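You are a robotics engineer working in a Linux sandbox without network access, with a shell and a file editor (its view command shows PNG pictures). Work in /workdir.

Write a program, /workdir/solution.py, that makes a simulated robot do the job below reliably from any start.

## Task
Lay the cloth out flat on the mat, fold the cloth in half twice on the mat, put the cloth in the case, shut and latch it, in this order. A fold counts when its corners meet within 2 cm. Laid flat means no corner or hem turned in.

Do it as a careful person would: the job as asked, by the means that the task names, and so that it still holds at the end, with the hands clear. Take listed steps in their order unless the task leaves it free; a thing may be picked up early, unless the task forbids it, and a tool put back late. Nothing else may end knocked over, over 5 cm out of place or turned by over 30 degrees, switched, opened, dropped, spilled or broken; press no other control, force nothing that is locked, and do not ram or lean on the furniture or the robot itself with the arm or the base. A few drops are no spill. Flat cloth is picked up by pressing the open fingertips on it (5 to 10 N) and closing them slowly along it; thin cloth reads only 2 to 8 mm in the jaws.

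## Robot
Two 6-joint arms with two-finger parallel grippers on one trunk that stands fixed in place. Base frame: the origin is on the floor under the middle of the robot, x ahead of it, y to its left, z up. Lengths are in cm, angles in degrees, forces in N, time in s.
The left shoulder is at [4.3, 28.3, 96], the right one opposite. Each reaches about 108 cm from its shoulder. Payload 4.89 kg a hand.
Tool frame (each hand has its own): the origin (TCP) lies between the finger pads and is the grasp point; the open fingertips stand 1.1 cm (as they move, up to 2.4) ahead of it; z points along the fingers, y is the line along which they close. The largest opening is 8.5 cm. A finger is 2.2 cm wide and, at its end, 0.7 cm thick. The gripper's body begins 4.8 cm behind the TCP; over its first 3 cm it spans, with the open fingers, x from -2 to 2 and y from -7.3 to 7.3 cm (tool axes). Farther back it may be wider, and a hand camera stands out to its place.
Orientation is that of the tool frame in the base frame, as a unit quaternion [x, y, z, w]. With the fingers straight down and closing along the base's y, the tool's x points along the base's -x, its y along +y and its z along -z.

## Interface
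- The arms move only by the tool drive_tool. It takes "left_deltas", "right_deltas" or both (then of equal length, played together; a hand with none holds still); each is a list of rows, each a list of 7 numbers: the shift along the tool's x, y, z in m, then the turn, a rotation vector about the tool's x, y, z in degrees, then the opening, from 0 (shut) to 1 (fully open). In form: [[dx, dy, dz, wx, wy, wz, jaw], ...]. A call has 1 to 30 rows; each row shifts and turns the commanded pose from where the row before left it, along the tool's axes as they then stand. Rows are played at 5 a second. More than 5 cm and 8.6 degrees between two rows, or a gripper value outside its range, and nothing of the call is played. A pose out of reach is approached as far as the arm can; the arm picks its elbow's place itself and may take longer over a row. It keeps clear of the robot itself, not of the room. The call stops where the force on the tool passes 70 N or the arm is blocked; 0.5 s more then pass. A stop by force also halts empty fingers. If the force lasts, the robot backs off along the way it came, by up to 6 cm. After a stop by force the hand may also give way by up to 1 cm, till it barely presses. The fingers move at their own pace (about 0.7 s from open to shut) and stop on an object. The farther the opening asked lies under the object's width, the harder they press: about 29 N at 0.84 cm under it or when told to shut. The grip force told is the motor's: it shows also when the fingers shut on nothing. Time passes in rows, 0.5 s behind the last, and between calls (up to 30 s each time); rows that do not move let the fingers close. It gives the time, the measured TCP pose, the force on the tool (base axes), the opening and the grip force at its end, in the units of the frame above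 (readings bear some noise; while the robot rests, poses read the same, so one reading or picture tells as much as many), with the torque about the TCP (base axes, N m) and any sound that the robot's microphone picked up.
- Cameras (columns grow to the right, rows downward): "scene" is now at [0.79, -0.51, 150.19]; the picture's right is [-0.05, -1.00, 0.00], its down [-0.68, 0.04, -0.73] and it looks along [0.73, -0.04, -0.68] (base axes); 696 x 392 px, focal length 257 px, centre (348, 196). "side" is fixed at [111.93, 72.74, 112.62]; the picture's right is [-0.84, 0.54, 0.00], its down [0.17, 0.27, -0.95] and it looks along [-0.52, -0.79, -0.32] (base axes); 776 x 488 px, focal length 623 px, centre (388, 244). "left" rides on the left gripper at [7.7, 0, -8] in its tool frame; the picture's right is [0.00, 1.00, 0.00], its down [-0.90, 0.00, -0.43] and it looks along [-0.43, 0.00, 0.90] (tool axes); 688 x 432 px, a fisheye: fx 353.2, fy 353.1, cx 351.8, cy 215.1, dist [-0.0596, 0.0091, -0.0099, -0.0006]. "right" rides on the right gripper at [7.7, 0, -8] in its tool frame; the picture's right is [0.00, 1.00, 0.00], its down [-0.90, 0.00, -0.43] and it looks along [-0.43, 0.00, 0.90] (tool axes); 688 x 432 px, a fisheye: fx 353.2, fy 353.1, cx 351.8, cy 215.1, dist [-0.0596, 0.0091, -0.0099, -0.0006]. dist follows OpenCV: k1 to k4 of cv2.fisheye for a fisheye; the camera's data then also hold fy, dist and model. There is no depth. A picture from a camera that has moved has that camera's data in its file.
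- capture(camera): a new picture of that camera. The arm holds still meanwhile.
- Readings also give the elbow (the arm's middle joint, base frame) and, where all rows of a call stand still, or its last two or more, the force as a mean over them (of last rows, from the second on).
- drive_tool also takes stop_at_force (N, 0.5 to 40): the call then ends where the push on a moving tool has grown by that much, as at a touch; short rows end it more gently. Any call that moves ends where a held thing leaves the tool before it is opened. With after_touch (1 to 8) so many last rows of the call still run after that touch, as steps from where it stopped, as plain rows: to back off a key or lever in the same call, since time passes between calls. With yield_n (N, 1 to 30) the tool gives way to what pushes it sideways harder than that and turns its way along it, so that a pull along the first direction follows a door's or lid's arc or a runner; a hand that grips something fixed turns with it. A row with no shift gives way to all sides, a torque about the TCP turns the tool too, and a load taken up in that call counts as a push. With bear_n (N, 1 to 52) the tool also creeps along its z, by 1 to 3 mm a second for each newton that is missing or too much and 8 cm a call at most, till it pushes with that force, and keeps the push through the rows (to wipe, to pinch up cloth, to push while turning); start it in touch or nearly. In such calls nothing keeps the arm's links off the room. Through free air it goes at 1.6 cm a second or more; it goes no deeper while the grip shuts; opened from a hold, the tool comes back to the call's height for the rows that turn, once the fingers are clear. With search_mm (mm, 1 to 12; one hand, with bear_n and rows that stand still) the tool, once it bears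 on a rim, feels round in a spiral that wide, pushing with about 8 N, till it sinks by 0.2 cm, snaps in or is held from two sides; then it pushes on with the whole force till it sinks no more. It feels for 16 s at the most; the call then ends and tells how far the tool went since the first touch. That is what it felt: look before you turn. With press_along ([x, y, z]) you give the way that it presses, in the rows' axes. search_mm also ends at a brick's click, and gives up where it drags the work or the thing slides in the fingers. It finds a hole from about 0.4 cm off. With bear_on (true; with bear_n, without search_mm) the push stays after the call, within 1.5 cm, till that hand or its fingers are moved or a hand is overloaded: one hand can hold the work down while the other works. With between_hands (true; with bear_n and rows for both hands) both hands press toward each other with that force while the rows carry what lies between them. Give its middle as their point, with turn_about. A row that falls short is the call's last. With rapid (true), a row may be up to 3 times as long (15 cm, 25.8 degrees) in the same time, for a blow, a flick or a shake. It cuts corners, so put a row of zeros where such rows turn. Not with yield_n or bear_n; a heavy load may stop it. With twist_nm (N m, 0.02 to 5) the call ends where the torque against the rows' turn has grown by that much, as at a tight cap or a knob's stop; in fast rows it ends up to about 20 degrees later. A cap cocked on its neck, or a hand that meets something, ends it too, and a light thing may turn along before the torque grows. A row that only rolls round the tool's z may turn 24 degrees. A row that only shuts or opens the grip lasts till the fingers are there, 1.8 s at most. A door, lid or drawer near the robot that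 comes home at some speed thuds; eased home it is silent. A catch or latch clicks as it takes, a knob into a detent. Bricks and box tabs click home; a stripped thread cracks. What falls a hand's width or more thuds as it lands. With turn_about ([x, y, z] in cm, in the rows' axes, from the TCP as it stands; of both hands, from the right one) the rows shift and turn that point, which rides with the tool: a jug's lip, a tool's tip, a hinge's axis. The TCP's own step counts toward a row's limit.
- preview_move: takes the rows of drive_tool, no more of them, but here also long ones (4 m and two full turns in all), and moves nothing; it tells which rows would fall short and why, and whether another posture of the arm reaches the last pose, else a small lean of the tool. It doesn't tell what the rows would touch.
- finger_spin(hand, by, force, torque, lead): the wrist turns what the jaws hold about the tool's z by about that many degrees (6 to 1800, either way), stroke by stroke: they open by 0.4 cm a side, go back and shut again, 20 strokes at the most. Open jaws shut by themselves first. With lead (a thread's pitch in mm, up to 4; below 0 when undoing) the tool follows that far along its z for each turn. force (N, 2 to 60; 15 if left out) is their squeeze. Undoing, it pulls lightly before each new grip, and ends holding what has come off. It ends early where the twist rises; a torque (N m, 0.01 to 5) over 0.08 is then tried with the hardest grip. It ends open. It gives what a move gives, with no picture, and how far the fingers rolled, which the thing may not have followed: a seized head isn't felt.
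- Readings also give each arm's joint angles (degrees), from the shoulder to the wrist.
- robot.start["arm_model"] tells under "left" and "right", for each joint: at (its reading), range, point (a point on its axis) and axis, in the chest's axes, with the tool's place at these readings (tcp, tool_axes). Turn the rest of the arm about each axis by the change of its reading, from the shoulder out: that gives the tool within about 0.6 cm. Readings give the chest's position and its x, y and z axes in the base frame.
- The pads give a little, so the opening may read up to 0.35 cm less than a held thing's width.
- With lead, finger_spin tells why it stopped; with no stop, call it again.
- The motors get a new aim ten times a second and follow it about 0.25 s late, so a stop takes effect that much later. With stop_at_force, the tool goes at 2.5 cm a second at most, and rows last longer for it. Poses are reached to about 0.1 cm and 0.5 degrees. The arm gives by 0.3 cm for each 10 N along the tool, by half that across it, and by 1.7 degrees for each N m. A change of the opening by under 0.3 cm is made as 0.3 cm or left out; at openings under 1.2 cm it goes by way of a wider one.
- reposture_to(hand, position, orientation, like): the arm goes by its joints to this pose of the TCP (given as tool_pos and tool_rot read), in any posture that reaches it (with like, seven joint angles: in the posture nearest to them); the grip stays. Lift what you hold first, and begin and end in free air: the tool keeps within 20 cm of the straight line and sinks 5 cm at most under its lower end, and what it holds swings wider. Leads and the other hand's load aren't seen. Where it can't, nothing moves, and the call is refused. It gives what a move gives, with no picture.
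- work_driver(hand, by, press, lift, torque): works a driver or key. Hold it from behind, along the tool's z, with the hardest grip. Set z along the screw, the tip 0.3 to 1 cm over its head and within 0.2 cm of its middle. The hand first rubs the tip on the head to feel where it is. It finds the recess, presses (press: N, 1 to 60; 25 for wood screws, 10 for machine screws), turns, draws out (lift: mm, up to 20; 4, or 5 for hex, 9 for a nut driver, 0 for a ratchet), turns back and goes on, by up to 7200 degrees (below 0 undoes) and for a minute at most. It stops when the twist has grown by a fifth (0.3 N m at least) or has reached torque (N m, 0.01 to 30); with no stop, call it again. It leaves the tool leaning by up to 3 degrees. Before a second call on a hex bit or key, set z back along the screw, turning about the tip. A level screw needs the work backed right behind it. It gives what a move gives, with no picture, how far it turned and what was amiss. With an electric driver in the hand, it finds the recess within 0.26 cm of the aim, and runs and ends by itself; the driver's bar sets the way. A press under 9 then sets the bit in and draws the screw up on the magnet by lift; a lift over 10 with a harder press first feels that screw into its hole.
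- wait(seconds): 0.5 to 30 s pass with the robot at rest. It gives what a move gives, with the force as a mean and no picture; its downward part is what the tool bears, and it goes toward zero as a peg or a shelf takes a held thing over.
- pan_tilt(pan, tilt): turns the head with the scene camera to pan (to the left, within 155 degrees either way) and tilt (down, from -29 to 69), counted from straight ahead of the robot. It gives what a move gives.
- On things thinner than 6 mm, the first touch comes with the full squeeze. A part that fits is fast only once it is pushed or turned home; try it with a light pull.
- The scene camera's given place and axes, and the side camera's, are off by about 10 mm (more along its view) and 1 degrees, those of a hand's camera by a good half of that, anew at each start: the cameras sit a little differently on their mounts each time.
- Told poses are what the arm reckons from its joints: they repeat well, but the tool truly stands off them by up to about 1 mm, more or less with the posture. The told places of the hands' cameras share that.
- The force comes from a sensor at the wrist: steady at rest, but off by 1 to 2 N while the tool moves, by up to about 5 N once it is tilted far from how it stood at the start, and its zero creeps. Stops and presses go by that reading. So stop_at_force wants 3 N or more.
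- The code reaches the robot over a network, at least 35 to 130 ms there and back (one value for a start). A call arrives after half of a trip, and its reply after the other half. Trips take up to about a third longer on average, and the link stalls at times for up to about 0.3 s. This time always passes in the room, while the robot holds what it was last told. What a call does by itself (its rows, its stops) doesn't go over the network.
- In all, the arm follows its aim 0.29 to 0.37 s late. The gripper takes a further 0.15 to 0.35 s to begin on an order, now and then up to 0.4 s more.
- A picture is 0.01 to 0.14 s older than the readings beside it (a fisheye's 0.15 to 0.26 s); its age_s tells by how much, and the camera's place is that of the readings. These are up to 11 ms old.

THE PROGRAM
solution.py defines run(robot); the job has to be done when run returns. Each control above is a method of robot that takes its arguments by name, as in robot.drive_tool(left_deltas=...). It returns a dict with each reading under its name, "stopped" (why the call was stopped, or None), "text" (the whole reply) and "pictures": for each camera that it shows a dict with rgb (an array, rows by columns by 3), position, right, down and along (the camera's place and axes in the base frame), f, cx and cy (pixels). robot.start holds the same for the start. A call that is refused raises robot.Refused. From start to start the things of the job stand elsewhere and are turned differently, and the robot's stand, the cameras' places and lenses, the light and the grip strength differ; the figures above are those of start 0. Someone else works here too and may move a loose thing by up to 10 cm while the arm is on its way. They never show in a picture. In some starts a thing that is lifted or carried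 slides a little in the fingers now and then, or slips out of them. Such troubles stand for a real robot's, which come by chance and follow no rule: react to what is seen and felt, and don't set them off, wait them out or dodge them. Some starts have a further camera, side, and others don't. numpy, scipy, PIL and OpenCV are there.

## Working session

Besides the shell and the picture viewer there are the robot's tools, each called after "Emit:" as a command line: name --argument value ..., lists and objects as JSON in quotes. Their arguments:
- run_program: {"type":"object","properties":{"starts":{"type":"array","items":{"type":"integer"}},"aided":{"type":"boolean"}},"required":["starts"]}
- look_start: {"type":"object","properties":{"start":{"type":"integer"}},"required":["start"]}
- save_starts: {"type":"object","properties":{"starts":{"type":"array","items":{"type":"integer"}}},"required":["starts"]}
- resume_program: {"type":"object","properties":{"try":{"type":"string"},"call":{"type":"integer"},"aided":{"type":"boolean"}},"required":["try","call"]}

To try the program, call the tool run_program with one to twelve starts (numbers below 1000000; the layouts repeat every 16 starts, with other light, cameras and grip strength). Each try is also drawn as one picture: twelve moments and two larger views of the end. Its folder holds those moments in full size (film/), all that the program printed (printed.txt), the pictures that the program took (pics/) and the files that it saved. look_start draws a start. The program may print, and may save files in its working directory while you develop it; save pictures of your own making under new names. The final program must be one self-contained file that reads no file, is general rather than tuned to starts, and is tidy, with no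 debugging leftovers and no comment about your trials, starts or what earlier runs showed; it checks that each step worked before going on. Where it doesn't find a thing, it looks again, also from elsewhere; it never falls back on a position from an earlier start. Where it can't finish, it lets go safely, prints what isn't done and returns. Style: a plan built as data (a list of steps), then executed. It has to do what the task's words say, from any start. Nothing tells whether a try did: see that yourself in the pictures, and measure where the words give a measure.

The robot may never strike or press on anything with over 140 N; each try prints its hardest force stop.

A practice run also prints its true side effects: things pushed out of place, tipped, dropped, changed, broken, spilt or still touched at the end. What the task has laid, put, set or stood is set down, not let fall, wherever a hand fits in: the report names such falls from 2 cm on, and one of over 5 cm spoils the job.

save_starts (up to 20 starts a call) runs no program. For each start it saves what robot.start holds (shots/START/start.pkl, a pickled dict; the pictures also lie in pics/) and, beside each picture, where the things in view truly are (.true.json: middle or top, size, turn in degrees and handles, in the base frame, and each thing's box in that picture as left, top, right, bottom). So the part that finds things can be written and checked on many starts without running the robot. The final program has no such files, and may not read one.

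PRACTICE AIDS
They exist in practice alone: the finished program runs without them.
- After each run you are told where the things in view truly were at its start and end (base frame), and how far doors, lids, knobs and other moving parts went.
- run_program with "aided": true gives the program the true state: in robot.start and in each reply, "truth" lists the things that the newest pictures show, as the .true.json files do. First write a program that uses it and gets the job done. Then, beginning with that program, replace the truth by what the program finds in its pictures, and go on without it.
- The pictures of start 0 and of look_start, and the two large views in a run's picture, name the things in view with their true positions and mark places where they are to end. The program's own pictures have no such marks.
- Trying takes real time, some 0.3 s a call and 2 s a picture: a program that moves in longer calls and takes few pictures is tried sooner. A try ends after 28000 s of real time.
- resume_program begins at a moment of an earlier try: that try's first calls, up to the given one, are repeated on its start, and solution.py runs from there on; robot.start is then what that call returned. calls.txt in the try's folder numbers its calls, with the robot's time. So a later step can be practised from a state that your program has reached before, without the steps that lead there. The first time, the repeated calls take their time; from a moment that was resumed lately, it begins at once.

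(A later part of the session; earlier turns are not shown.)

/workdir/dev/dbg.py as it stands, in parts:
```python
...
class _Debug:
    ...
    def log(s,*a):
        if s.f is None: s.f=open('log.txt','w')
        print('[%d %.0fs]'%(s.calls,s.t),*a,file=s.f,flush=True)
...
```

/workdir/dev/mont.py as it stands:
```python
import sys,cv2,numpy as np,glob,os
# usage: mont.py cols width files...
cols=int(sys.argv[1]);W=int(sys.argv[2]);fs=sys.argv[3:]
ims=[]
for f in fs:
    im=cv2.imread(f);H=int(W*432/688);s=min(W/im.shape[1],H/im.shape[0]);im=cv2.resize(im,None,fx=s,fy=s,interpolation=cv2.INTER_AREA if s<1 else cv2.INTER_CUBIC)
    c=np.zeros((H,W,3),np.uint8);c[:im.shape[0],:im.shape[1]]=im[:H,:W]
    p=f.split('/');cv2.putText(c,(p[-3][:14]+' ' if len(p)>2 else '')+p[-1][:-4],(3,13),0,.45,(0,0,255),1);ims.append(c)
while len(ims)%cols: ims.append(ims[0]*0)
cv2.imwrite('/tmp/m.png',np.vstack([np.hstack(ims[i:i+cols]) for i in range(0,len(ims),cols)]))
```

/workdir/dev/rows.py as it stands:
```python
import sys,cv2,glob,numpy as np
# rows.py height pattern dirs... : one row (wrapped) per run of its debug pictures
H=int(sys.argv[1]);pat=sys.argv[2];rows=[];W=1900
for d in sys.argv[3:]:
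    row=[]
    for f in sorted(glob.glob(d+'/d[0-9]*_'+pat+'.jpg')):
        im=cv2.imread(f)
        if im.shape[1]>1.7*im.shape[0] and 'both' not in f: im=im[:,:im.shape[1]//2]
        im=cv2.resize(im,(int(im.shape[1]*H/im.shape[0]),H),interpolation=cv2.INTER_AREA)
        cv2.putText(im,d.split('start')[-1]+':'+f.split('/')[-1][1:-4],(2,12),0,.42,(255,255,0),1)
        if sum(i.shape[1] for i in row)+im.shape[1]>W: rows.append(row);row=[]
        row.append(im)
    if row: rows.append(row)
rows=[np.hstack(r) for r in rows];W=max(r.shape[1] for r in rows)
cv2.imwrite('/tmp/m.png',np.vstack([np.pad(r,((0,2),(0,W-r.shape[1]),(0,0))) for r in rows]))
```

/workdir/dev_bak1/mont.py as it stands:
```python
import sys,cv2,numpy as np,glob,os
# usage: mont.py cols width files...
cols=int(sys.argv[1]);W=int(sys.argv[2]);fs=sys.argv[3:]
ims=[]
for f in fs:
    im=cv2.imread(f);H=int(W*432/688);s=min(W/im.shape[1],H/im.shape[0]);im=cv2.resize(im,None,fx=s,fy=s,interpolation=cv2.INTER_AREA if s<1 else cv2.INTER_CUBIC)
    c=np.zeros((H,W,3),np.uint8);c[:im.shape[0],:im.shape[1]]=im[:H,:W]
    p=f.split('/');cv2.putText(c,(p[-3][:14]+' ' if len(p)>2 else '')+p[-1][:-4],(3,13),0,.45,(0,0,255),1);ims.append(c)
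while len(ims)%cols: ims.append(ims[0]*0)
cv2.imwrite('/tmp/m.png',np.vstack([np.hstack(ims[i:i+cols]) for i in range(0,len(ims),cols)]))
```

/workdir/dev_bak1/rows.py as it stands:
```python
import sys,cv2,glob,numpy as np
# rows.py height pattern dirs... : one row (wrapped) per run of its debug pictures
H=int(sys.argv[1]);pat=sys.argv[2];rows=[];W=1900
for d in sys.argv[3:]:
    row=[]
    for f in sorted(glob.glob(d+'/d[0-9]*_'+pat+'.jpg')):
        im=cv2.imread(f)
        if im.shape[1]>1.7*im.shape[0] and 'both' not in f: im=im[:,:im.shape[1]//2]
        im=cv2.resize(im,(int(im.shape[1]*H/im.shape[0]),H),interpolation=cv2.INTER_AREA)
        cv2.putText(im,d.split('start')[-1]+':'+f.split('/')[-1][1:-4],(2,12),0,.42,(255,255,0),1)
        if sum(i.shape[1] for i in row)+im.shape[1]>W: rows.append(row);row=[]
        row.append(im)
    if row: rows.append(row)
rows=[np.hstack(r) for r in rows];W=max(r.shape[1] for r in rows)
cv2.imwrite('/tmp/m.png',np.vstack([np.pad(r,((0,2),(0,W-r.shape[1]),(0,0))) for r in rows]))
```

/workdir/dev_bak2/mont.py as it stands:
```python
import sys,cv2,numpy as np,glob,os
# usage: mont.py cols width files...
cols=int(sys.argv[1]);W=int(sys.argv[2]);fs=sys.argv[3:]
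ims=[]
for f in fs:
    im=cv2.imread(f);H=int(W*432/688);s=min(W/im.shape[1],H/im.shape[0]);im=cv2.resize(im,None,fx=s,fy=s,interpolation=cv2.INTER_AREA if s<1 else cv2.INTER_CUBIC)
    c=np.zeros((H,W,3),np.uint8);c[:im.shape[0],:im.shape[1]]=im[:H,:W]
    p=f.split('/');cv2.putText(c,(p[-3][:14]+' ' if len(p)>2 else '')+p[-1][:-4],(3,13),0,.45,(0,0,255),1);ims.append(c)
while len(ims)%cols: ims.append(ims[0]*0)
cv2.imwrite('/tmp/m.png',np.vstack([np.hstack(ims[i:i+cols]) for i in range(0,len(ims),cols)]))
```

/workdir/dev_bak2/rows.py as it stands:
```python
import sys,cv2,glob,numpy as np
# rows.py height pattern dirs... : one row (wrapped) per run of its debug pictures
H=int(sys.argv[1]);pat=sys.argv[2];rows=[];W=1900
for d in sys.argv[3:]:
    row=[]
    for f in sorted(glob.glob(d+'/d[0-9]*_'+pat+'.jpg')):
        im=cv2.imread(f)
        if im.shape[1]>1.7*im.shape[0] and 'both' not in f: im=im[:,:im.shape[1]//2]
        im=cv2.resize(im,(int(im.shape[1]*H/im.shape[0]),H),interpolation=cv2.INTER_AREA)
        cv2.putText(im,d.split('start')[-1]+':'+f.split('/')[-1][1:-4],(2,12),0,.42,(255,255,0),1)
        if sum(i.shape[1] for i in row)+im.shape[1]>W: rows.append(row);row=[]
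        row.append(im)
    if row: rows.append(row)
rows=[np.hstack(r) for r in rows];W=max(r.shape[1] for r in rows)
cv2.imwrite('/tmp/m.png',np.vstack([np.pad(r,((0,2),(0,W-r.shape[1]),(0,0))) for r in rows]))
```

Emit:
run_program --starts '[48,49,50,52,53,55,56,58,59,60,61,63]' --aided true

```text
start 48: the program ran to its end; ended at 703 s after 363 calls; force stops 0; side effects: none; picture: runs/077_start48/film.png
truly, at the start (base frame, cm): cloth middle [77.1, 34.0, 75.6], its own corners [[87.3, 34.7, 74.1], [80.0, 28.3, 74.1], [67.6, 35.0, 74.1], [73.2, 43.3, 74.1]], 30% lying open; mat top [81.0, 0.0, 74.2], turned -90.0 degrees; case latch middle [84.8, -30.5, 78.4], turned to 75.0 degrees (shut 0.0, open 75.0)
truly, at the end (base frame, cm): cloth middle [62.1, -1.4, 71.4], its own corners [[76.0, 7.9, 74.7], [59.0, 11.7, 66.9], [56.8, -10.2, 58.4], [68.2, -17.6, 75.1]], 56% lying open; mat top [81.0, 0.0, 74.2], turned -90.0 degrees; case top [75.9, -44.9, 74.4], turned -180.0 degrees; case lid middle [75.9, -58.1, 88.7], turned to 112.0 degrees (shut 0.0, open 112.0); case latch middle [75.9, -33.6, 78.4], turned to 75.0 degrees (shut 0.0, open 75.0); case middle [75.9, -44.5, 76.9], turned -180.0 degrees
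truly, parts that move: case latch turns from 0 (shut) to 75 (open) degrees: 75 at the start, 75 to 75 on the way, 75 at the end; case lid turns from 0 (shut) to 112 (open) degrees: 112 at the start, 112 to 112 on the way, 112 at the end
Setback in 'lay the cloth out flat': the hem did not come over the table's edge.
Setback in 'lay the cloth out flat': the hem did not come over the table's edge.
Setback in 'lay the cloth out flat': the hem did not come over the table's edge.
Setback in 'lay the cloth out flat': the hem did not come over the table's edge.
Setback in 'lay the cloth out flat': the hem did not come over the table's edge.
Setback in 'lay the cloth out flat': the hem did not come over the table's edge.
Setback in 'lay the cloth out flat': the hem did not come over the table's edge.
Setback in 'lay the cloth out flat': the hem did not come over the table's edge.
time up

start 49: the program ran to its end; ended at 703 s after 312 calls; force stops 0; side effects: lc cloth is still touched; picture: runs/077_start49/film.png
truly, at the start (base frame, cm): cloth middle [73.9, 31.2, 75.7], its own corners [[82.5, 33.7, 74.1], [77.1, 25.7, 74.1], [64.4, 30.8, 74.1], [77.0, 33.0, 77.4]], 25% lying open; mat top [81.0, 0.0, 74.2], turned -90.0 degrees; case top [75.8, -33.0, 74.4], turned 7.0 degrees; case lid middle [74.2, -19.9, 88.7], turned to 112.0 degrees (shut 0.0, open 112.0); case middle [75.9, -33.4, 76.9], turned 7.0 degrees; case latch middle [77.2, -44.2, 78.4], turned to 75.0 degrees (shut 0.0, open 75.0)
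truly, at the end (base frame, cm): cloth middle [73.7, -9.4, 97.1], its own corners [[72.6, -6.4, 80.1], [80.8, -4.2, 91.0], [73.9, -15.7, 113.5], [79.5, -6.3, 93.5]], 10% lying open; mat top [81.0, 0.0, 74.2], turned -90.0 degrees; case top [75.8, -46.3, 74.4], turned -179.0 degrees; case lid middle [76.0, -59.5, 88.7], turned to 112.0 degrees (shut 0.0, open 112.0); case latch middle [75.7, -35.0, 78.4], turned to 75.0 degrees (shut 0.0, open 75.0); case middle [75.8, -45.8, 76.9], turned -179.0 degrees
truly, parts that move: case lid turns from 0 (shut) to 112 (open) degrees: 112 at the start, 112 to 112 on the way, 112 at the end; case latch turns from 0 (shut) to 75 (open) degrees: 75 at the start, 75 to 75 on the way, 75 at the end
Setback in 'lay the cloth out flat': no corner of the cloth came free.
Setback in 'lay the cloth out flat': no corner of the cloth came free.
time up

start 50: the program ran to its end; ended at 707 s after 320 calls; force stops 0; side effects: lc cloth is still touched; picture: runs/077_start50/film.png
truly, at the start (base frame, cm): cloth middle [73.5, 21.9, 75.6], its own corners [[80.3, 26.1, 74.1], [75.7, 18.3, 74.1], [64.1, 17.6, 74.1], [77.9, 20.1, 75.5]], 25% lying open; mat top [81.0, -10.0, 74.2], turned -90.0 degrees; case top [84.8, -30.7, 74.6], turned 68.0 degrees; case lid middle [72.5, -26.1, 88.9], turned to 112.0 degrees (shut 0.0, open 112.0); case middle [85.2, -30.9, 77.1], turned 68.0 degrees
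truly, at the end (base frame, cm): cloth middle [75.4, 17.5, 74.8], its own corners [[76.1, 22.1, 75.0], [72.4, 17.2, 74.1], [77.2, 0.3, 76.7], [78.9, 10.9, 75.2]], 32% lying open; mat top [81.0, -10.0, 74.2], turned -90.0 degrees; case top [75.9, -54.9, 74.4], turned -180.0 degrees; case lid middle [75.9, -68.1, 88.7], turned to 112.0 degrees (shut 0.0, open 112.0); case latch middle [75.9, -43.6, 78.4], turned to 75.0 degrees (shut 0.0, open 75.0); case middle [75.9, -54.5, 76.9], turned -180.0 degrees
truly, parts that move: case lid turns from 0 (shut) to 112 (open) degrees: 112 at the start, 112 to 112 on the way, 112 at the end; case latch turns from 0 (shut) to 75 (open) degrees: 75 at the start, 75 to 75 on the way, 75 at the end
Setback in 'lay the cloth out flat': no corner of the cloth came free.
Setback in 'lay the cloth out flat': no corner of the cloth came free.
time up

start 52: the program ran to its end; ended at 701 s after 325 calls; force stops 0; side effects: none; picture: runs/077_start52/film.png
truly, at the start (base frame, cm): cloth middle [83.0, 31.4, 76.2], its own corners [[91.4, 34.3, 74.1], [85.6, 25.7, 74.1], [73.8, 33.6, 74.1], [87.7, 32.7, 74.2]], 25% lying open; mat top [81.0, 0.0, 74.2], turned -90.0 degrees; case top [87.0, -20.8, 74.6], turned 162.0 degrees; case lid middle [82.9, -33.5, 88.6], turned to 112.0 degrees (shut 0.0, open 112.0)
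truly, at the end (base frame, cm): cloth middle [73.1, 19.1, 75.2], its own corners [[69.3, 3.5, 74.3], [78.3, 13.2, 74.7], [78.5, 28.1, 76.5], [72.7, 12.0, 76.0]], 34% lying open; mat top [81.0, 0.0, 74.2], turned -90.0 degrees; case top [76.2, -42.4, 74.4], turned -179.0 degrees
truly, parts that move: case lid turns from 0 (shut) to 112 (open) degrees: 112 at the start, 112 to 112 on the way, 112 at the end; case latch turns from 0 (shut) to 75 (open) degrees: 75 at the start, 75 to 75 on the way, 75 at the end
Setback in 'make room on the mat': the right hand did not get through (fell short).
Setback in 'lay the cloth out flat': no corner of the cloth came free.
Setback in 'lay the cloth out flat': no corner of the cloth came free.
time up

start 53: the program ran to its end; ended at 707 s after 343 calls; force stops 0; side effects: lc cloth is still touched; picture: runs/077_start53/film.png
truly, at the start (base frame, cm): cloth middle [83.2, 34.0, 75.6], its own corners [[90.8, 39.0, 74.1], [88.7, 31.2, 74.1], [74.1, 25.0, 74.1], [86.0, 38.8, 79.0]], 30% lying open; mat top [86.0, 0.0, 74.2], turned -90.0 degrees; case top [76.9, -27.3, 74.5], turned 7.0 degrees; case lid middle [75.2, -14.4, 88.9], turned to 112.0 degrees (shut 0.0, open 112.0); case middle [77.0, -27.8, 77.0], turned 7.0 degrees; case latch middle [78.4, -38.6, 78.4], turned to 75.0 degrees (shut 0.0, open 75.0)
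truly, at the end (base frame, cm): cloth middle [66.1, 1.8, 70.0], its own corners [[65.6, 16.1, 60.4], [63.9, -11.0, 58.4], [75.0, -12.2, 74.3], [75.5, 14.4, 74.6]], 47% lying open; mat top [86.0, 0.0, 74.2], turned -90.0 degrees; case top [81.2, -46.8, 74.4], turned -179.0 degrees; case lid middle [81.5, -60.0, 88.7], turned to 112.0 degrees (shut 0.0, open 112.0)
truly, parts that move: case lid turns from 0 (shut) to 112 (open) degrees: 112 at the start, 112 to 112 on the way, 112 at the end; case latch turns from 0 (shut) to 75 (open) degrees: 75 at the start, 75 to 75 on the way, 75 at the end
Setback in 'lay the cloth out flat': the hem did not come over the table's edge.
Setback in 'lay the cloth out flat': the hem did not come over the table's edge.
Setback in 'lay the cloth out flat': the hem did not come over the table's edge.
Setback in 'lay the cloth out flat': the hem did not come over the table's edge.
Setback in 'lay the cloth out flat': the cloth is no longer where it was.
Setback in 'lay the cloth out flat': the cloth is no longer where it was.
time up

start 55: the program ran to its end; ended at 701 s after 323 calls; force stops 0; side effects: lc cloth is still touched; picture: runs/077_start55/film.png
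truly, at the start (base frame, cm): cloth middle [82.1, 11.6, 75.6], its own corners [[91.9, 13.5, 74.1], [85.8, 6.4, 74.1], [71.3, 10.8, 74.1], [83.2, 19.0, 76.7]], 27% lying open; mat top [81.0, -20.0, 74.2], turned -90.0 degrees; case top [74.4, -42.7, 74.5], turned -4.0 degrees; case lid middle [75.3, -29.7, 89.0], turned to 112.0 degrees (shut 0.0, open 112.0); case middle [74.4, -43.2, 77.0], turned -4.0 degrees; case latch middle [73.7, -54.0, 78.4], turned to 75.0 degrees (shut 0.0, open 75.0)
truly, at the end (base frame, cm): cloth middle [68.7, -9.7, 74.3], its own corners [[82.8, -23.4, 74.3], [55.6, -22.7, 75.0], [56.1, 4.0, 71.8], [71.9, -1.6, 74.2]], 87% lying open; mat top [81.0, -20.0, 74.2], turned -90.0 degrees; case top [76.0, -65.1, 74.4], turned -180.0 degrees; case latch middle [76.0, -53.8, 78.4], turned to 75.0 degrees (shut 0.0, open 75.0)
truly, parts that move: case lid turns from 0 (shut) to 112 (open) degrees: 112 at the start, 112 to 112 on the way, 112 at the end; case latch turns from 0 (shut) to 75 (open) degrees: 75 at the start, 75 to 75 on the way, 75 at the end
Setback in 'lay the cloth out flat': no corner of the cloth came free.
Setback in 'lay the cloth out flat': the hem did not come over the table's edge.
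time up

start 56: the program ran to its end; ended at 702 s after 327 calls; force stops 0; side effects: lc cloth is still touched; picture: runs/077_start56/film.png
truly, at the start (base frame, cm): cloth middle [77.4, 27.5, 76.2], its own corners [[83.9, 32.8, 74.1], [81.8, 24.0, 74.1], [68.4, 17.9, 75.0], [79.1, 25.1, 77.7]], 27% lying open; mat top [81.0, -5.0, 74.2], turned -90.0 degrees; case top [80.8, -37.5, 74.4], turned 84.0 degrees; case lid middle [67.7, -36.2, 88.7], turned to 112.0 degrees (shut 0.0, open 112.0); case middle [81.2, -37.5, 76.9], turned 84.0 degrees
truly, at the end (base frame, cm): cloth middle [84.7, 1.3, 75.0], its own corners [[87.1, -18.0, 77.9], [75.3, 2.5, 74.3], [82.3, 20.0, 74.6], [75.2, 1.4, 74.6]], 31% lying open; mat top [81.0, -5.0, 74.2], turned -90.0 degrees; case latch middle [76.1, -38.6, 78.4], turned to 75.0 degrees (shut 0.0, open 75.0); case middle [75.7, -49.4, 76.9], turned 178.0 degrees
truly, parts that move: case lid turns from 0 (shut) to 112 (open) degrees: 112 at the start, 112 to 112 on the way, 112 at the end; case latch turns from 0 (shut) to 75 (open) degrees: 75 at the start, 75 to 75 on the way, 75 at the end
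Setback in 'lay the cloth out flat': no corner of the cloth came free.
Setback in 'lay the cloth out flat': no corner of the cloth came free.
time up

start 58: the program ran to its end; ended at 704 s after 330 calls; force stops 0; side effects: none; picture: runs/077_start58/film.png
truly, at the start (base frame, cm): cloth middle [83.7, 31.1, 75.6], its own corners [[92.5, 33.9, 74.1], [86.7, 26.6, 74.1], [75.5, 31.5, 74.1], [88.8, 34.6, 78.2]], 25% lying open; mat top [86.0, -5.0, 74.2], turned -90.0 degrees; case top [84.8, -29.1, 74.5], turned -41.0 degrees; case latch middle [77.4, -37.7, 78.4], turned to 75.0 degrees (shut 0.0, open 75.0); case lid middle [93.4, -19.3, 88.9], turned to 112.0 degrees (shut 0.0, open 112.0); case middle [84.5, -29.5, 77.0], turned -41.0 degrees
truly, at the end (base frame, cm): cloth middle [70.5, -0.1, 73.9], its own corners [[62.8, -12.8, 67.8], [62.1, 13.0, 73.3], [75.7, 12.7, 74.2], [74.4, -12.9, 74.7]], 61% lying open; mat top [86.0, -5.0, 74.2], turned -90.0 degrees; case top [81.0, -51.1, 74.4], turned -178.0 degrees; case lid middle [81.3, -64.3, 88.7], turned to 112.0 degrees (shut 0.0, open 112.0)
truly, parts that move: case latch turns from 0 (shut) to 75 (open) degrees: 75 at the start, 75 to 75 on the way, 75 at the end; case lid turns from 0 (shut) to 112 (open) degrees: 112 at the start, 112 to 112 on the way, 112 at the end
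Setback in 'make room on the mat': the right hand did not get through (fell short).
Setback in 'lay the cloth out flat': no corner of the cloth came free.
Setback in 'lay the cloth out flat': the hem did not come over the table's edge.
Setback in 'lay the cloth out flat': the hem did not come over the table's edge.
time up

start 59: the program ran to its end; ended at 700 s after 320 calls; force stops 0; side effects: none; picture: runs/077_start59/film.png
truly, at the start (base frame, cm): cloth middle [75.0, 27.9, 76.1], its own corners [[82.7, 29.2, 74.1], [76.8, 21.7, 74.1], [63.8, 25.1, 74.1], [79.9, 31.3, 76.6]], 25% lying open; mat top [81.0, -10.0, 74.2], turned -90.0 degrees; case top [81.8, -32.0, 74.5], turned -122.0 degrees; case latch middle [72.2, -26.1, 78.6], turned to 75.0 degrees (shut 0.0, open 75.0); case lid middle [93.0, -39.1, 88.7], turned to 112.0 degrees (shut 0.0, open 112.0); case middle [81.4, -31.8, 77.0], turned -122.0 degrees
truly, at the end (base frame, cm): cloth middle [84.9, -0.4, 74.7], its own corners [[73.5, 13.1, 74.1], [84.8, 6.5, 75.3], [88.7, -14.5, 75.4], [77.5, -12.5, 75.1]], 59% lying open; mat top [81.0, -10.0, 74.2], turned -90.0 degrees; case top [76.2, -54.9, 74.4], turned -180.0 degrees; case lid middle [76.2, -68.1, 88.7], turned to 112.0 degrees (shut 0.0, open 112.0); case latch middle [76.2, -43.6, 78.4], turned to 75.0 degrees (shut 0.0, open 75.0)
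truly, parts that move: case latch turns from 0 (shut) to 75 (open) degrees: 75 at the start, 75 to 75 on the way, 75 at the end; case lid turns from 0 (shut) to 112 (open) degrees: 112 at the start, 112 to 112 on the way, 112 at the end
Setback in 'lay the cloth out flat': the hem did not come over the table's edge.
time up

start 60: the program ran to its end; ended at 703 s after 326 calls; force stops 0; side effects: lc cloth is still touched; picture: runs/077_start60/film.png
truly, at the start (base frame, cm): cloth middle [78.6, 44.6, 75.5], its own corners [[86.8, 51.6, 74.1], [85.9, 42.9, 74.1], [70.4, 36.5, 74.1], [73.7, 42.1, 76.8]], 34% lying open; mat top [81.0, 10.0, 74.2], turned -90.0 degrees; case top [74.2, -32.3, 74.4], turned 1.0 degrees; case lid middle [74.1, -19.1, 88.7], turned to 112.0 degrees (shut 0.0, open 112.0); case middle [74.2, -32.7, 76.9], turned 1.0 degrees; case latch middle [74.3, -43.6, 78.4], turned to 75.0 degrees (shut 0.0, open 75.0)
truly, at the end (base frame, cm): cloth middle [73.7, -5.8, 96.2], its own corners [[66.8, -1.9, 96.0], [74.2, -4.0, 113.2], [72.2, -8.3, 88.9], [75.9, -9.0, 78.4]], 14% lying open; mat top [81.0, 10.0, 74.2], turned -90.0 degrees; case top [76.4, -34.6, 74.4], turned -180.0 degrees; case lid middle [76.4, -47.8, 88.7], turned to 112.0 degrees (shut 0.0, open 112.0); case latch middle [76.4, -23.3, 78.4], turned to 75.0 degrees (shut 0.0, open 75.0)
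truly, parts that move: case lid turns from 0 (shut) to 112 (open) degrees: 112 at the start, 112 to 112 on the way, 112 at the end; case latch turns from 0 (shut) to 75 (open) degrees: 75 at the start, 75 to 75 on the way, 75 at the end
Setback in 'lay the cloth out flat': no corner of the cloth came free.
Setback in 'lay the cloth out flat': no corner of the cloth came free.
Setback in 'lay the cloth out flat': the fingers did not get hold of the cloth.
time up

start 61: the program ran to its end; ended at 701 s after 340 calls; force stops 0; side effects: lc cloth is still touched; picture: runs/077_start61/film.png
truly, at the start (base frame, cm): cloth middle [74.0, 31.8, 75.4], its own corners [[84.4, 34.7, 74.1], [79.0, 27.6, 74.1], [64.0, 29.5, 74.1], [64.3, 37.8, 74.1]], 32% lying open; mat top [81.0, 0.0, 74.2], turned -90.0 degrees; case top [83.9, -28.5, 74.5], turned 61.0 degrees; case lid middle [72.2, -22.3, 88.8], turned to 112.0 degrees (shut 0.0, open 112.0); case middle [84.3, -28.7, 77.0], turned 61.0 degrees; case latch middle [93.8, -34.0, 78.5], turned to 75.0 degrees (shut 0.0, open 75.0)
truly, at the end (base frame, cm): cloth middle [85.0, 0.3, 75.1], its own corners [[82.0, -11.6, 74.5], [70.4, 10.6, 74.3], [88.3, 11.6, 75.5], [90.2, -13.4, 75.5]], 52% lying open; mat top [81.0, 0.0, 74.2], turned -90.0 degrees; case top [75.9, -44.8, 74.4], turned 180.0 degrees; case latch middle [76.0, -33.5, 78.4], turned to 75.0 degrees (shut 0.0, open 75.0); case lid middle [75.9, -58.0, 88.7], turned to 112.0 degrees (shut 0.0, open 112.0); case middle [75.9, -44.4, 76.9], turned 180.0 degrees
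truly, parts that move: case lid turns from 0 (shut) to 112 (open) degrees: 112 at the start, 112 to 112 on the way, 112 at the end; case latch turns from 0 (shut) to 75 (open) degrees: 75 at the start, 75 to 75 on the way, 75 at the end
Setback in 'lay the cloth out flat': the hem did not come over the table's edge.
Setback in 'lay the cloth out flat': the hem did not come over the table's edge.
Setback in 'lay the cloth out flat': the hem did not come over the table's edge.
Setback in 'lay the cloth out flat': the hem did not come over the table's edge.
Setback in 'lay the cloth out flat': the hem did not come over the table's edge.
Setback in 'lay the cloth out flat': the hem did not come over the table's edge.
time up

start 63: the program ran to its end; ended at 701 s after 347 calls; force stops 0; side effects: lc cloth is still touched; picture: runs/077_start63/film.png
truly, at the start (base frame, cm): cloth middle [77.6, 24.7, 75.8], its own corners [[86.8, 28.7, 75.1], [82.0, 20.3, 74.1], [68.1, 23.5, 74.1], [77.4, 31.8, 77.8]], 26% lying open; mat top [81.0, -10.0, 74.2], turned -90.0 degrees; case top [80.7, -30.2, 74.6], turned 136.0 degrees; case lid middle [71.5, -39.8, 88.7], turned to 112.0 degrees (shut 0.0, open 112.0); case middle [81.0, -29.9, 77.1], turned 136.0 degrees; case latch middle [88.6, -22.2, 78.6], turned to 75.0 degrees (shut 0.0, open 75.0)
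truly, at the end (base frame, cm): cloth middle [73.4, 8.7, 75.4], its own corners [[70.4, 2.4, 74.3], [73.8, 26.3, 77.3], [73.6, 4.1, 76.6], [75.6, -8.7, 74.7]], 48% lying open; mat top [81.0, -10.0, 74.2], turned -90.0 degrees; case latch middle [76.2, -43.5, 78.4], turned to 75.0 degrees (shut 0.0, open 75.0)
truly, parts that move: case lid turns from 0 (shut) to 112 (open) degrees: 112 at the start, 112 to 112 on the way, 112 at the end; case latch turns from 0 (shut) to 75 (open) degrees: 75 at the start, 75 to 75 on the way, 75 at the end
Setback in 'lay the cloth out flat': the hem did not come over the table's edge.
Setback in 'lay the cloth out flat': the hem did not come over the table's edge.
Setback in 'lay the cloth out flat': the hem did not come over the table's edge.
Setback in 'lay the cloth out flat': the hem did not come over the table's edge.
Setback in 'lay the cloth out flat': the cloth is no longer where it was.
Setback in 'lay the cloth out flat': the cloth is no longer where it was.
time up
```

```bash
cd /workdir && for s in 48 49 50 52 53 55 56 58 59 60 61 63; do echo "== $s"; grep -h "brink \[\|LENGTH\|GRIP\|places\|TROUBLE\|FACE\|CHOOSE\|STRETCHED" runs/077_start$s/log.txt | sed -E "s/.*GRIP \[\('(.)[a-z]+', 0, ([0-9.]{3})[0-9]*, array\([^)]*\), ([0-9.]+).*/\1\3/; s/.*LENGTH/L/; s/.*overhang/OVER/; s/.*TROUBLE.*/!/; s/.*CHOOSE.*\] /\n  C/; s/.*STRETCHED ([0-9.]+).*/S\1/; s/.*FACE/FACE/; s/.*brink \[/brink [/" | tr '\n' ' ' | fold -w 220; echo; done; python3 dev/rows.py 105 'look' runs/077_*
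```

```text
== 48
brink [-22.99 -22.99 -22.89 -22.79 -22.79] 102 102    C0.29 False 0 l0.15 L 30.6 l0.15 L 24.1 l0.19 L 26.4 l0.09 l0.12 l0.03 l0.15 L 29.7 r0.19 S30.6 l0.15 S20.6    C0.7 True 0 brink [[72.9, 7.9, 75.8], [59.4, 9.4, 74.1]
, [55.7, -12.7, 73.4], [82.9, -12.2, 75.4]] top 77.3 d01,12,23,30,02,13=[13.7 22.4 27.3 22.5 26.9 31.9] open 0.77 OVER [np.float64(1.9), np.float64(1.9)] !    C0.82 True 0 brink [[72.6, 7.8, 75.8], [59.0, 9.4, 74.1], [56
.2, -12.7, 71.1], [82.0, -12.6, 75.3]] top 77.3 d01,12,23,30,02,13=[13.8 22.5 26.1 22.5 26.7 31.9] open 0.76 OVER [np.float64(2.0), np.float64(1.2)] !    C0.8 True 0 brink [[79.8, 11.5, 77.8], [58.7, 9.9, 74.1], [57.2, -
12.5, 69.0], [80.4, -13.3, 75.2]] top 77.8 d01,12,23,30,02,13=[21.5 23.  24.  24.9 34.1 31.8] open 0.77 OVER [np.float64(1.7), np.float64(0.3)] !    C0.77 True 0 brink [[79.4, 11.8, 75.8], [58.3, 10.5, 74.1], [57.3, -11.
9, 66.7], [77.7, -14.5, 75.2]] top 76.7 d01,12,23,30,02,13=[21.2 23.6 22.3 26.4 33.7 31.7] open 0.72 OVER [np.float64(0.8), np.float64(0.6)] !    C0.73 True 0 brink [[78.1, 10.7, 75.9], [58.3, 10.0, 72.5], [57.3, -11.9, 
64.4], [75.3, -15.2, 75.2]] top 76.3 d01,12,23,30,02,13=[20.1 23.4 21.2 26.1 32.8 30.5] open 0.66 OVER [np.float64(1.0), np.float64(0.6)] !    C0.68 True 0 brink [[77.5, 9.9, 75.2], [58.6, 11.3, 70.6], [57.3, -11.3, 62.2
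], [73.0, -16.1, 75.1]] top 76.1 d01,12,23,30,02,13=[19.5 24.1 20.9 26.4 32.  31.3] open 0.63 OVER [np.float64(1.1), np.float64(0.6)] !    C0.64 True 0 brink [[76.7, 8.9, 75.0], [58.8, 11.4, 69.0], [57.3, -10.9, 60.3], [
70.6, -16.8, 75.1]] top 76.2 d01,12,23,30,02,13=[19.  24.  20.8 26.4 31.4 31.2] open 0.60 OVER [np.float64(0.8), np.float64(0.6)] !    C0.6 True 0 brink [[76.0, 7.9, 74.7], [59.0, 11.7, 66.9], [56.8, -10.2, 58.4], [68.2,
 -17.6, 75.1]] top 76.0 d01,12,23,30,02,13=[19.1 23.6 21.5 26.7 31.  31.8] open 0.56 OVER [np.float64(0.6), np.float64(0.9)] !    C0.57 False 0 
== 49
brink [-22.93 -22.93 -22.93 -22.83 -22.83] 102 102    C0.24 False 0 l0.27 L 26.9 l0.2 L 28.2 l0.2 L 29.6 l0.2 L 26.2 !    C0.28 False 0 l0.24 L 28.8 l0.2 L 28.0 l0.54 L 27.1 l0.2 L 25.9 !    C0.36 False 0 l0.17 L 28.5 l0
.27 L 25.2 l0.2 L 29.0 l0.24 
== 50
brink [-22.96 -22.87 -22.87 -22.77 -22.77] 102 102    C0.24 False 0 l0.28 L 25.2 l0.32 L 21.5 l0.2 L 22.0 l0.28 L 22.7 !    C0.38 False 0 l0.13 l0.15 L 28.9 l0.2 L 24.6 l0.24 L 24.3 l0.24 L 24.1 !    C0.43 False 0 l0.15 
L 28.5 l0.28 L 28.1 l0.2 L 26.2 
== 52
brink [-23.04 -22.95 -22.85 -22.85 -22.75] 102 102 !    C0.24 False 0 l0.39 L 9.2 l0.39 L 8.7 l0.32 L 20.5 l0.21 L 25.1 !    C0.32 False 0 l0.0 l0.0 l0.21 L 25.6 l0.28 L 28.3 l0.23 L 26.6 l0.23 L 24.1 !    C0.31 False 0 
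l0.21 L 21.0 l0.21 L 25.7 l0.21 L 25.7 
== 53
brink [-23.04 -23.04 -22.94 -22.84 -22.74] 90 90    C0.28 False 0 l0.24 L 25.4 l0.24 L 26.1 l0.24 L 24.8 l0.24 L 27.3 r0.2 S27.8 l0.0 l0.12 l0.0 l0.2 S24.8    C0.95 True 0 brink [[60.5, 15.6, 73.2], [61.9, -11.0, 71.3], 
[87.6, -12.1, 74.3], [87.9, 14.2, 74.4]] top 74.9 d01,12,23,30,02,13=[26.7 25.9 26.3 27.5 38.8 36.3] open 0.95 OVER [np.float64(2.5), np.float64(1.4)] !    C0.98 True 1    C0.96 True 0 brink [[62.1, 15.8, 70.3], [62.7, -
11.3, 69.8], [86.0, -12.3, 74.3], [86.7, 14.1, 74.4]] top 74.8 d01,12,23,30,02,13=[27.1 23.8 26.4 25.  37.1 35.2] open 0.90 OVER [np.float64(0.99), np.float64(0.41)] !    C0.9 True 0 brink [[62.8, 16.0, 68.2], [63.6, -11
.2, 67.2], [83.5, -12.5, 74.3], [84.7, 13.8, 74.4]] top 74.8 d01,12,23,30,02,13=[27.2 21.2 26.3 22.9 35.7 33.5] open 0.80 OVER [np.float64(0.5), np.float64(-0.0)] !    C0.81 True 0 brink [[63.4, 15.9, 65.4], [63.3, -11.2
, 64.6], [80.7, -12.7, 74.3], [82.2, 13.8, 74.4]] top 74.8 d01,12,23,30,02,13=[27.1 20.  26.5 20.9 34.6 32.8] open 0.71 OVER [np.float64(0.2), np.float64(0.31)] !    C0.72 True 0 !    C0.59 True 0 !    C0.46 False 0 
== 55
brink [-22.92 -22.82 -22.82 -22.82 -22.72] 102 102    C0.27 False 0 l0.24 L 27.3 l0.24 L 27.9 l0.19 L 27.3 l0.19 L 22.2 !    C0.31 False 0 l0.0 l0.16 L 25.6 l0.19 L 27.5 l0.24 L 23.0 l0.24 L 28.9 r0.24 S29.1 l0.08 l0.19 
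S21.7    C0.84 True 1    C0.86 True 0 brink [[82.8, -23.4, 74.3], [55.8, -22.8, 72.9], [56.2, 4.0, 71.7], [71.9, -1.6, 74.2]] top 76.4 d01,12,23,30,02,13=[27.  26.8 16.9 24.4 38.3 26.7] open 0.86 OVER [np.float64(1.1), n
p.float64(2.1)] !    C0.91 True 0 
== 56
brink [-23.1 -23.  -23.  -22.9 -22.9] 102 102    C0.26 False 0 l0.2 L 24.5 l0.2 L 24.1 l0.2 L 28.6 l0.24 L 26.0 !    C0.45 False 0 l0.16 L 29.4 l0.2 L 27.2 l0.24 L 25.9 l0.2 L 24.2 !    C0.3 False 0 l0.2 L 27.6 l1.24 L 2
7.0 l0.2 L 30.4 r0.2 S30.5 
== 58
brink [-22.97 -22.87 -22.87 -22.77 -22.77] 102 102 !    C0.24 False 0 l0.23 L 23.3 l0.19 L 28.1 l0.19 L 27.4 l0.19 L 25.0 !    C0.39 False 0 l0.0 l0.15 L 32.4 r0.15 S32.8 l0.15 S21.2    C0.39 False 0 l0.19 L 32.2 r0.19 S
32.6 l0.23 S21.6    C0.73 True 0 brink [[61.1, -15.1, 71.9], [66.2, 9.9, 74.1], [79.8, 11.1, 74.3], [78.2, -14.8, 74.7]] top 76.7 d01,12,23,30,02,13=[25.6 13.7 26.  17.3 32.3 27.5] open 0.72 OVER [np.float64(1.8), np.flo
at64(1.3)] !    C0.76 True 0 brink [[62.2, -15.4, 70.4], [63.8, 10.6, 74.1], [78.8, 11.0, 74.3], [77.2, -14.9, 74.6]] top 76.7 d01,12,23,30,02,13=[26.3 15.  26.  15.6 31.4 28.8] open 0.71 OVER [np.float64(2.2), np.float6
4(0.5)] !    C0.73 True 1    C0.61 False 0 
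== 59
brink [-23.07 -22.97 -22.87 -22.77 -22.77] 102 102    C0.24 False 0 l0.2 L 34.8 r0.23 S34.9 l0.13 l0.2 S20.0    C0.78 True 0 brink [[76.6, -13.0, 74.4], [75.1, 11.8, 76.4], [56.3, 13.8, 71.6], [57.7, -12.8, 72.0]] top 77
.4 d01,12,23,30,02,13=[24.9 19.5 26.6 19.1 33.7 30.5] open 0.78 OVER [np.float64(1.0), np.float64(1.1)] !    C0.79 True 1    C0.73 False 0 l0.16 L 35.3 r0.2 S35.0    C0.36 False 0 l0.29 L 32.7 r0.29 S33.2    C0.39 False 
0 l0.29 L 32.1 r0.2 S32.6 l0.0 l0.16 S20.3    C0.62 True 1 
== 60
brink [-23.05 -23.05 -22.85 -22.75 -22.75] 102 102    C0.34 False 0 l0.32 L 21.8 l0.19 L 19.3 l0.24 L 26.3 l0.19 L 26.2 !    C0.34 False 0 l0.19 L 27.9 l0.16 L 30.2 l0.24 L 25.3 l0.19 L 23.4 !    C0.37 False 0 l0.16 L 33
.4 r0.08 r0.08 r0.0 r0.03 !    C0.51 False 0 l0.19 
== 61
brink [-23.04 -22.95 -22.95 -22.85 -22.85] 102 102    C0.31 False 0 l0.19 L 32.4 r0.0 r0.0 r0.0 r0.19 S33.6 l0.19 S20.5    C0.7 True 0 brink [[56.4, -11.2, 72.1], [75.5, -11.9, 75.4], [72.1, 12.6, 74.3], [58.1, 9.6, 74.1
]] top 77.1 d01,12,23,30,02,13=[19.4 24.8 14.3 21.  28.6 27.7] open 0.70 OVER [np.float64(1.5), np.float64(1.8)] !    C0.75 True 0 brink [[57.2, -11.5, 70.7], [74.5, -11.6, 75.4], [69.9, 12.1, 74.3], [56.8, 9.8, 72.9]] t
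op 77.1 d01,12,23,30,02,13=[17.9 24.2 13.4 21.4 27.  27.9] open 0.67 OVER [np.float64(1.8), np.float64(0.3)] !    C0.7 True 0 brink [[57.8, -11.0, 68.9], [72.7, -12.1, 75.5], [69.3, 11.9, 74.3], [56.6, 10.2, 72.2]] top 7
7.0 d01,12,23,30,02,13=[16.3 24.3 13.  21.5 26.2 27.7] open 0.62 OVER [np.float64(1.4), np.float64(0.2)] !    C0.66 True 0 brink [[58.1, -9.9, 66.3], [70.0, -13.0, 75.7], [68.8, 11.3, 74.3], [57.0, 11.1, 71.2]] top 76.9 
d01,12,23,30,02,13=[15.5 24.4 12.2 21.6 25.1 27.7] open 0.56 OVER [np.float64(0.7), np.float64(0.4)] !    C0.61 True 0 brink [[58.3, -9.1, 64.2], [67.5, -13.8, 75.7], [68.5, 10.6, 74.4], [57.6, 11.4, 70.8]] top 76.9 d01,
12,23,30,02,13=[15.5 24.5 11.5 21.5 24.4 27.5] open 0.53 OVER [np.float64(0.6), np.float64(0.5)] !    C0.57 True 0 brink [[58.1, -8.2, 62.3], [64.7, -14.3, 75.7], [68.1, 10.1, 74.5], [58.6, 11.9, 70.7]] top 76.9 d01,12,2
3,30,02,13=[16.1 24.7 10.4 21.8 24.2 27.4] open 0.51 OVER [np.float64(0.9), np.float64(0.7)] !    C0.53 False 0 l0.15 L 32.1 r0.11 r0.19 S32.3 l0.19 S21.0    C0.54 False 0 
== 63
brink [-23.  -22.9 -22.9 -22.8 -22.7] 102 102    C0.24 False 0 l0.39 L 16.9 l0.23 L 18.6 l1.36 L 26.9 l0.0 l0.21 L 33.0 r1.31 S33.0 l0.21 S24.5    C1.01 True 0 brink [[82.9, 8.2, 74.3], [82.8, -18.2, 76.3], [56.2, -19.4,
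 72.4], [56.3, 7.5, 71.7]] top 76.3 d01,12,23,30,02,13=[26.5 26.9 26.9 26.7 38.4 37.2] open 0.94 OVER [np.float64(1.7), np.float64(1.11)] !    C0.98 True 0 brink [[81.8, 7.7, 74.4], [81.4, -18.6, 76.3], [56.8, -19.7, 70.
4], [56.9, 7.6, 70.4]] top 76.3 d01,12,23,30,02,13=[26.4 25.3 27.3 25.2 37.3 36.4] open 0.89 OVER [np.float64(1.0), np.float64(0.61)] !    C0.9 True 0 brink [[79.6, 7.4, 74.4], [78.8, -18.9, 76.3], [57.8, -19.4, 67.2], [
57.1, 7.7, 68.0]] top 76.3 d01,12,23,30,02,13=[26.4 22.9 27.1 23.4 35.3 35.3] open 0.80 OVER [np.float64(0.4), np.float64(0.2)] !    C0.81 True 0 brink [[77.0, 7.6, 74.4], [76.4, -18.9, 76.4], [57.6, -19.8, 65.2], [57.7,
 7.6, 65.3]] top 76.4 d01,12,23,30,02,13=[26.6 21.9 27.4 21.3 34.8 34.3] open 0.72 OVER [np.float64(0.1), np.float64(0.31)] !    C0.71 True 0 !    C0.59 True 0 !    C0.47 False 0 l0.12 l0.0 l0.16 L 35.4 
```

View /tmp/m.png

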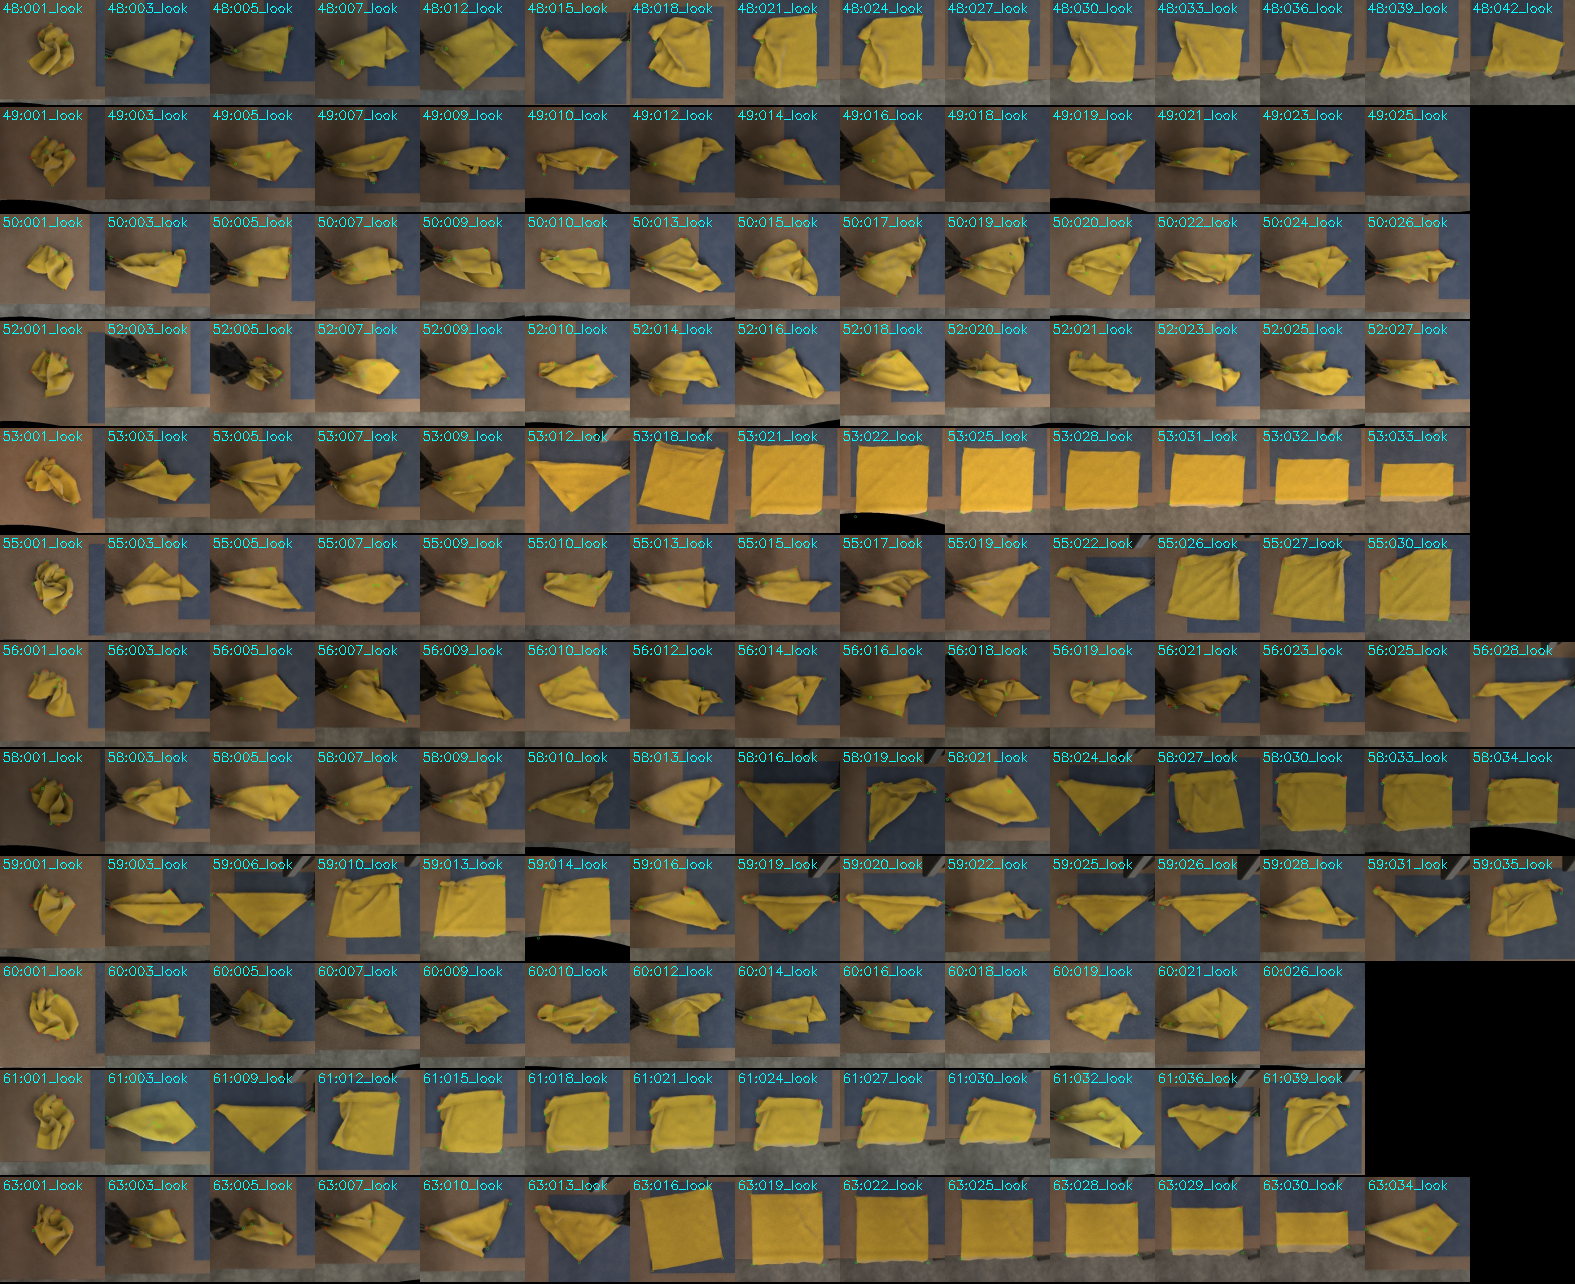

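```bash
cd /workdir && cat > /tmp/an3.py <<'EOF'
import re,sys,glob,numpy as np
from ast import literal_eval as L
for d in sorted(glob.glob('runs/'+sys.argv[1]+'_*')):
    out=[];K=None
    for l in open(d+'/log.txt'):
        m=re.search(r'TRUE cloth look (\[\[.*?\]\])',l)
        if m: K=np.array(L(m[1]))
        m=re.search(r"GRIP \[\('left', ([\d.]+), ([\d.]+), array\(\[ *([-\d.]+) *, *([-\d.]+) *\]\), ([\d.]+)",l)
        if m: g=np.array([float(m[3]),float(m[4])]); dg=np.linalg.norm(K[:,:2]-g,axis=1); kg=dg.argmin(); lay=m[1]
        m=re.search(r'drive.* l \[ *([-\d.]+) +([-\d.]+) +([-\d.]+)',l)
        if m: h=np.array([float(m[1]),float(m[2])])
        m=re.search(r'LENGTH ([\d.]+)',l)
        if m:
            dd=np.linalg.norm(K[:,:2]-h,axis=1)
            out.append('%s%d:%.0f>(%s)L%.0f'%('P' if lay=='0' else 'S',kg,dg.min(),' '.join('%.0f'%v for v in dd),float(m[1])))
    print(d[-2:],'  '.join(out))
EOF
python3 /tmp/an3.py 077; echo; python3 /tmp/an3.py 075; python3 dev/mont.py 6 310 $(ls runs/077_start49/d0{0,1}*_{look,close}.jpg | sort | head -18) $(ls runs/077_start55/d0{0,1}*_{look,close}.jpg | sort | head -18)
```

```text
48 P3:3>(23 31 24 3)L31  P1:4>(19 1 16 24)L24  P3:3>(3 27 18 2)L26  P1:3>(18 4 23 30)L30
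49 P2:3>(27 22 3 15)L27  P1:3>(4 16 28 16)L28  P2:4>(30 16 3 15)L30  P0:4>(3 16 26 17)L26  P2:2>(29 19 2 18)L29  P0:3>(3 15 29 20)L28  P2:4>(27 18 3 15)L27  P0:3>(3 15 26 16)L26  P0:3>(2 17 29 23)L28  P2:3>(26 18 3 15)L25  P0:2>(2 18 29 19)L29
50 P2:3>(25 23 5 17)L25  P0:3>(4 9 20 17)L22  P2:3>(22 18 4 9)L22  P0:4>(3 1 23 16)L23  P2:3>(29 17 2 18)L29  P0:3>(4 19 24 17)L25  P2:4>(24 16 3 17)L24  P0:1>(3 16 24 16)L24  P0:4>(3 14 29 19)L28  P2:3>(29 18 3 16)L28  P0:4>(4 10 27 16)L26
52 P3:1>(3 5 3 2)L9  P3:3>(9 8 8 5)L9  P3:2>(2 7 21 11)L20  P2:4>(26 17 3 18)L25  P3:3>(8 19 26 14)L26  P2:3>(28 15 2 15)L28  P0:3>(1 17 26 15)L27  P2:5>(24 9 4 18)L24  P2:3>(21 14 2 15)L21  P0:3>(1 18 26 14)L26  P2:3>(26 16 2 17)L26
53 P2:3>(25 14 5 14)L25  P0:3>(3 17 26 17)L26  P2:3>(25 17 4 15)L25  P0:3>(2 17 27 10)L27
55 P2:3>(28 21 5 16)L27  P0:3>(3 16 28 18)L28  P2:3>(28 17 3 16)L27  P0:5>(5 14 23 16)L22  P0:7>(4 11 26 21)L26  P2:3>(28 16 3 13)L28  P0:3>(3 13 23 11)L23  P2:3>(29 13 3 17)L29
56 P2:3>(25 9 3 16)L24  P0:3>(3 13 24 11)L24  P2:3>(29 16 2 14)L29  P0:3>(3 14 26 15)L26  P0:6>(3 17 30 22)L29  P2:3>(28 18 3 18)L27  P0:3>(3 16 26 14)L26  P2:3>(24 13 4 12)L24  P2:7>(28 15 5 17)L28  P0:3>(2 18 27 16)L27  P2:2>(31 18 2 18)L30
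58 P2:3>(24 20 4 14)L23  P0:3>(3 15 28 18)L28  P2:3>(28 19 3 12)L27  P0:3>(3 18 25 13)L25  P3:3>(23 3 23 33)L32  P1:4>(21 3 21 32)L32
59 P2:3>(35 20 3 22)L35  P0:2>(2 22 36 22)L35  P0:2>(2 19 33 22)L33  P0:3>(3 19 33 20)L32
60 P0:3>(5 5 22 22)L22  P3:3>(19 14 8 10)L19  P1:3>(3 18 27 13)L26  P2:4>(26 8 4 19)L26  P0:4>(2 15 28 19)L28  P2:2>(30 24 2 19)L30  P0:3>(1 11 26 18)L25  P2:3>(24 18 3 15)L23  P1:3>(22 3 21 34)L33
61 P3:3>(17 33 19 3)L32  P1:3>(23 1 17 32)L32
63 P0:3>(3 6 17 13)L17  P3:0>(10 14 3 1)L19  P1:5>(15 3 22 27)L27  P3:3>(23 33 24 3)L33  P1:4>(25 1 23 36)L35

32 S3:3>(24 31 16 0)L30
33 S2:3>(28 23 4 6)L28  S3:3>(19 26 20 2)L27  S2:3>(32 22 1 17)L32  S2:3>(27 20 2 12)L28
34 S2:2>(28 23 2 13)L27  P1:2>(17 2 15 28)L28
36 P2:5>(31 22 3 20)L31
37 S2:3>(28 24 1 14)L27
39 S2:3>(27 24 3 13)L27
40 S2:3>(36 20 1 21)L36  P1:2>(2 5 25 22)L25  S3:2>(23 19 1 12)L27  S2:5>(23 17 4 12)L25  S0:5>(4 14 26 15)L26  P0:3>(3 19 35 22)L34
42 S2:3>(26 21 1 12)L26  S0:3>(0 23 24 19)L27  S3:3>(23 2 3 24)L24  P0:3>(10 17 17 9)L18  S2:2>(34 22 1 20)L34
43 P2:5>(31 22 3 23)L30
44 P1:4>(10 3 16 19)L19  S2:1>(16 31 22 0)L31  S2:4>(34 24 0 24)L34
45 S3:3>(18 33 22 0)L33  S2:3>(34 19 2 21)L34  S1:3>(19 1 23 32)L32
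47 S0:3>(0 24 27 22)L30  S3:3>(22 32 19 1)L31  P2:3>(31 18 2 19)L31
```

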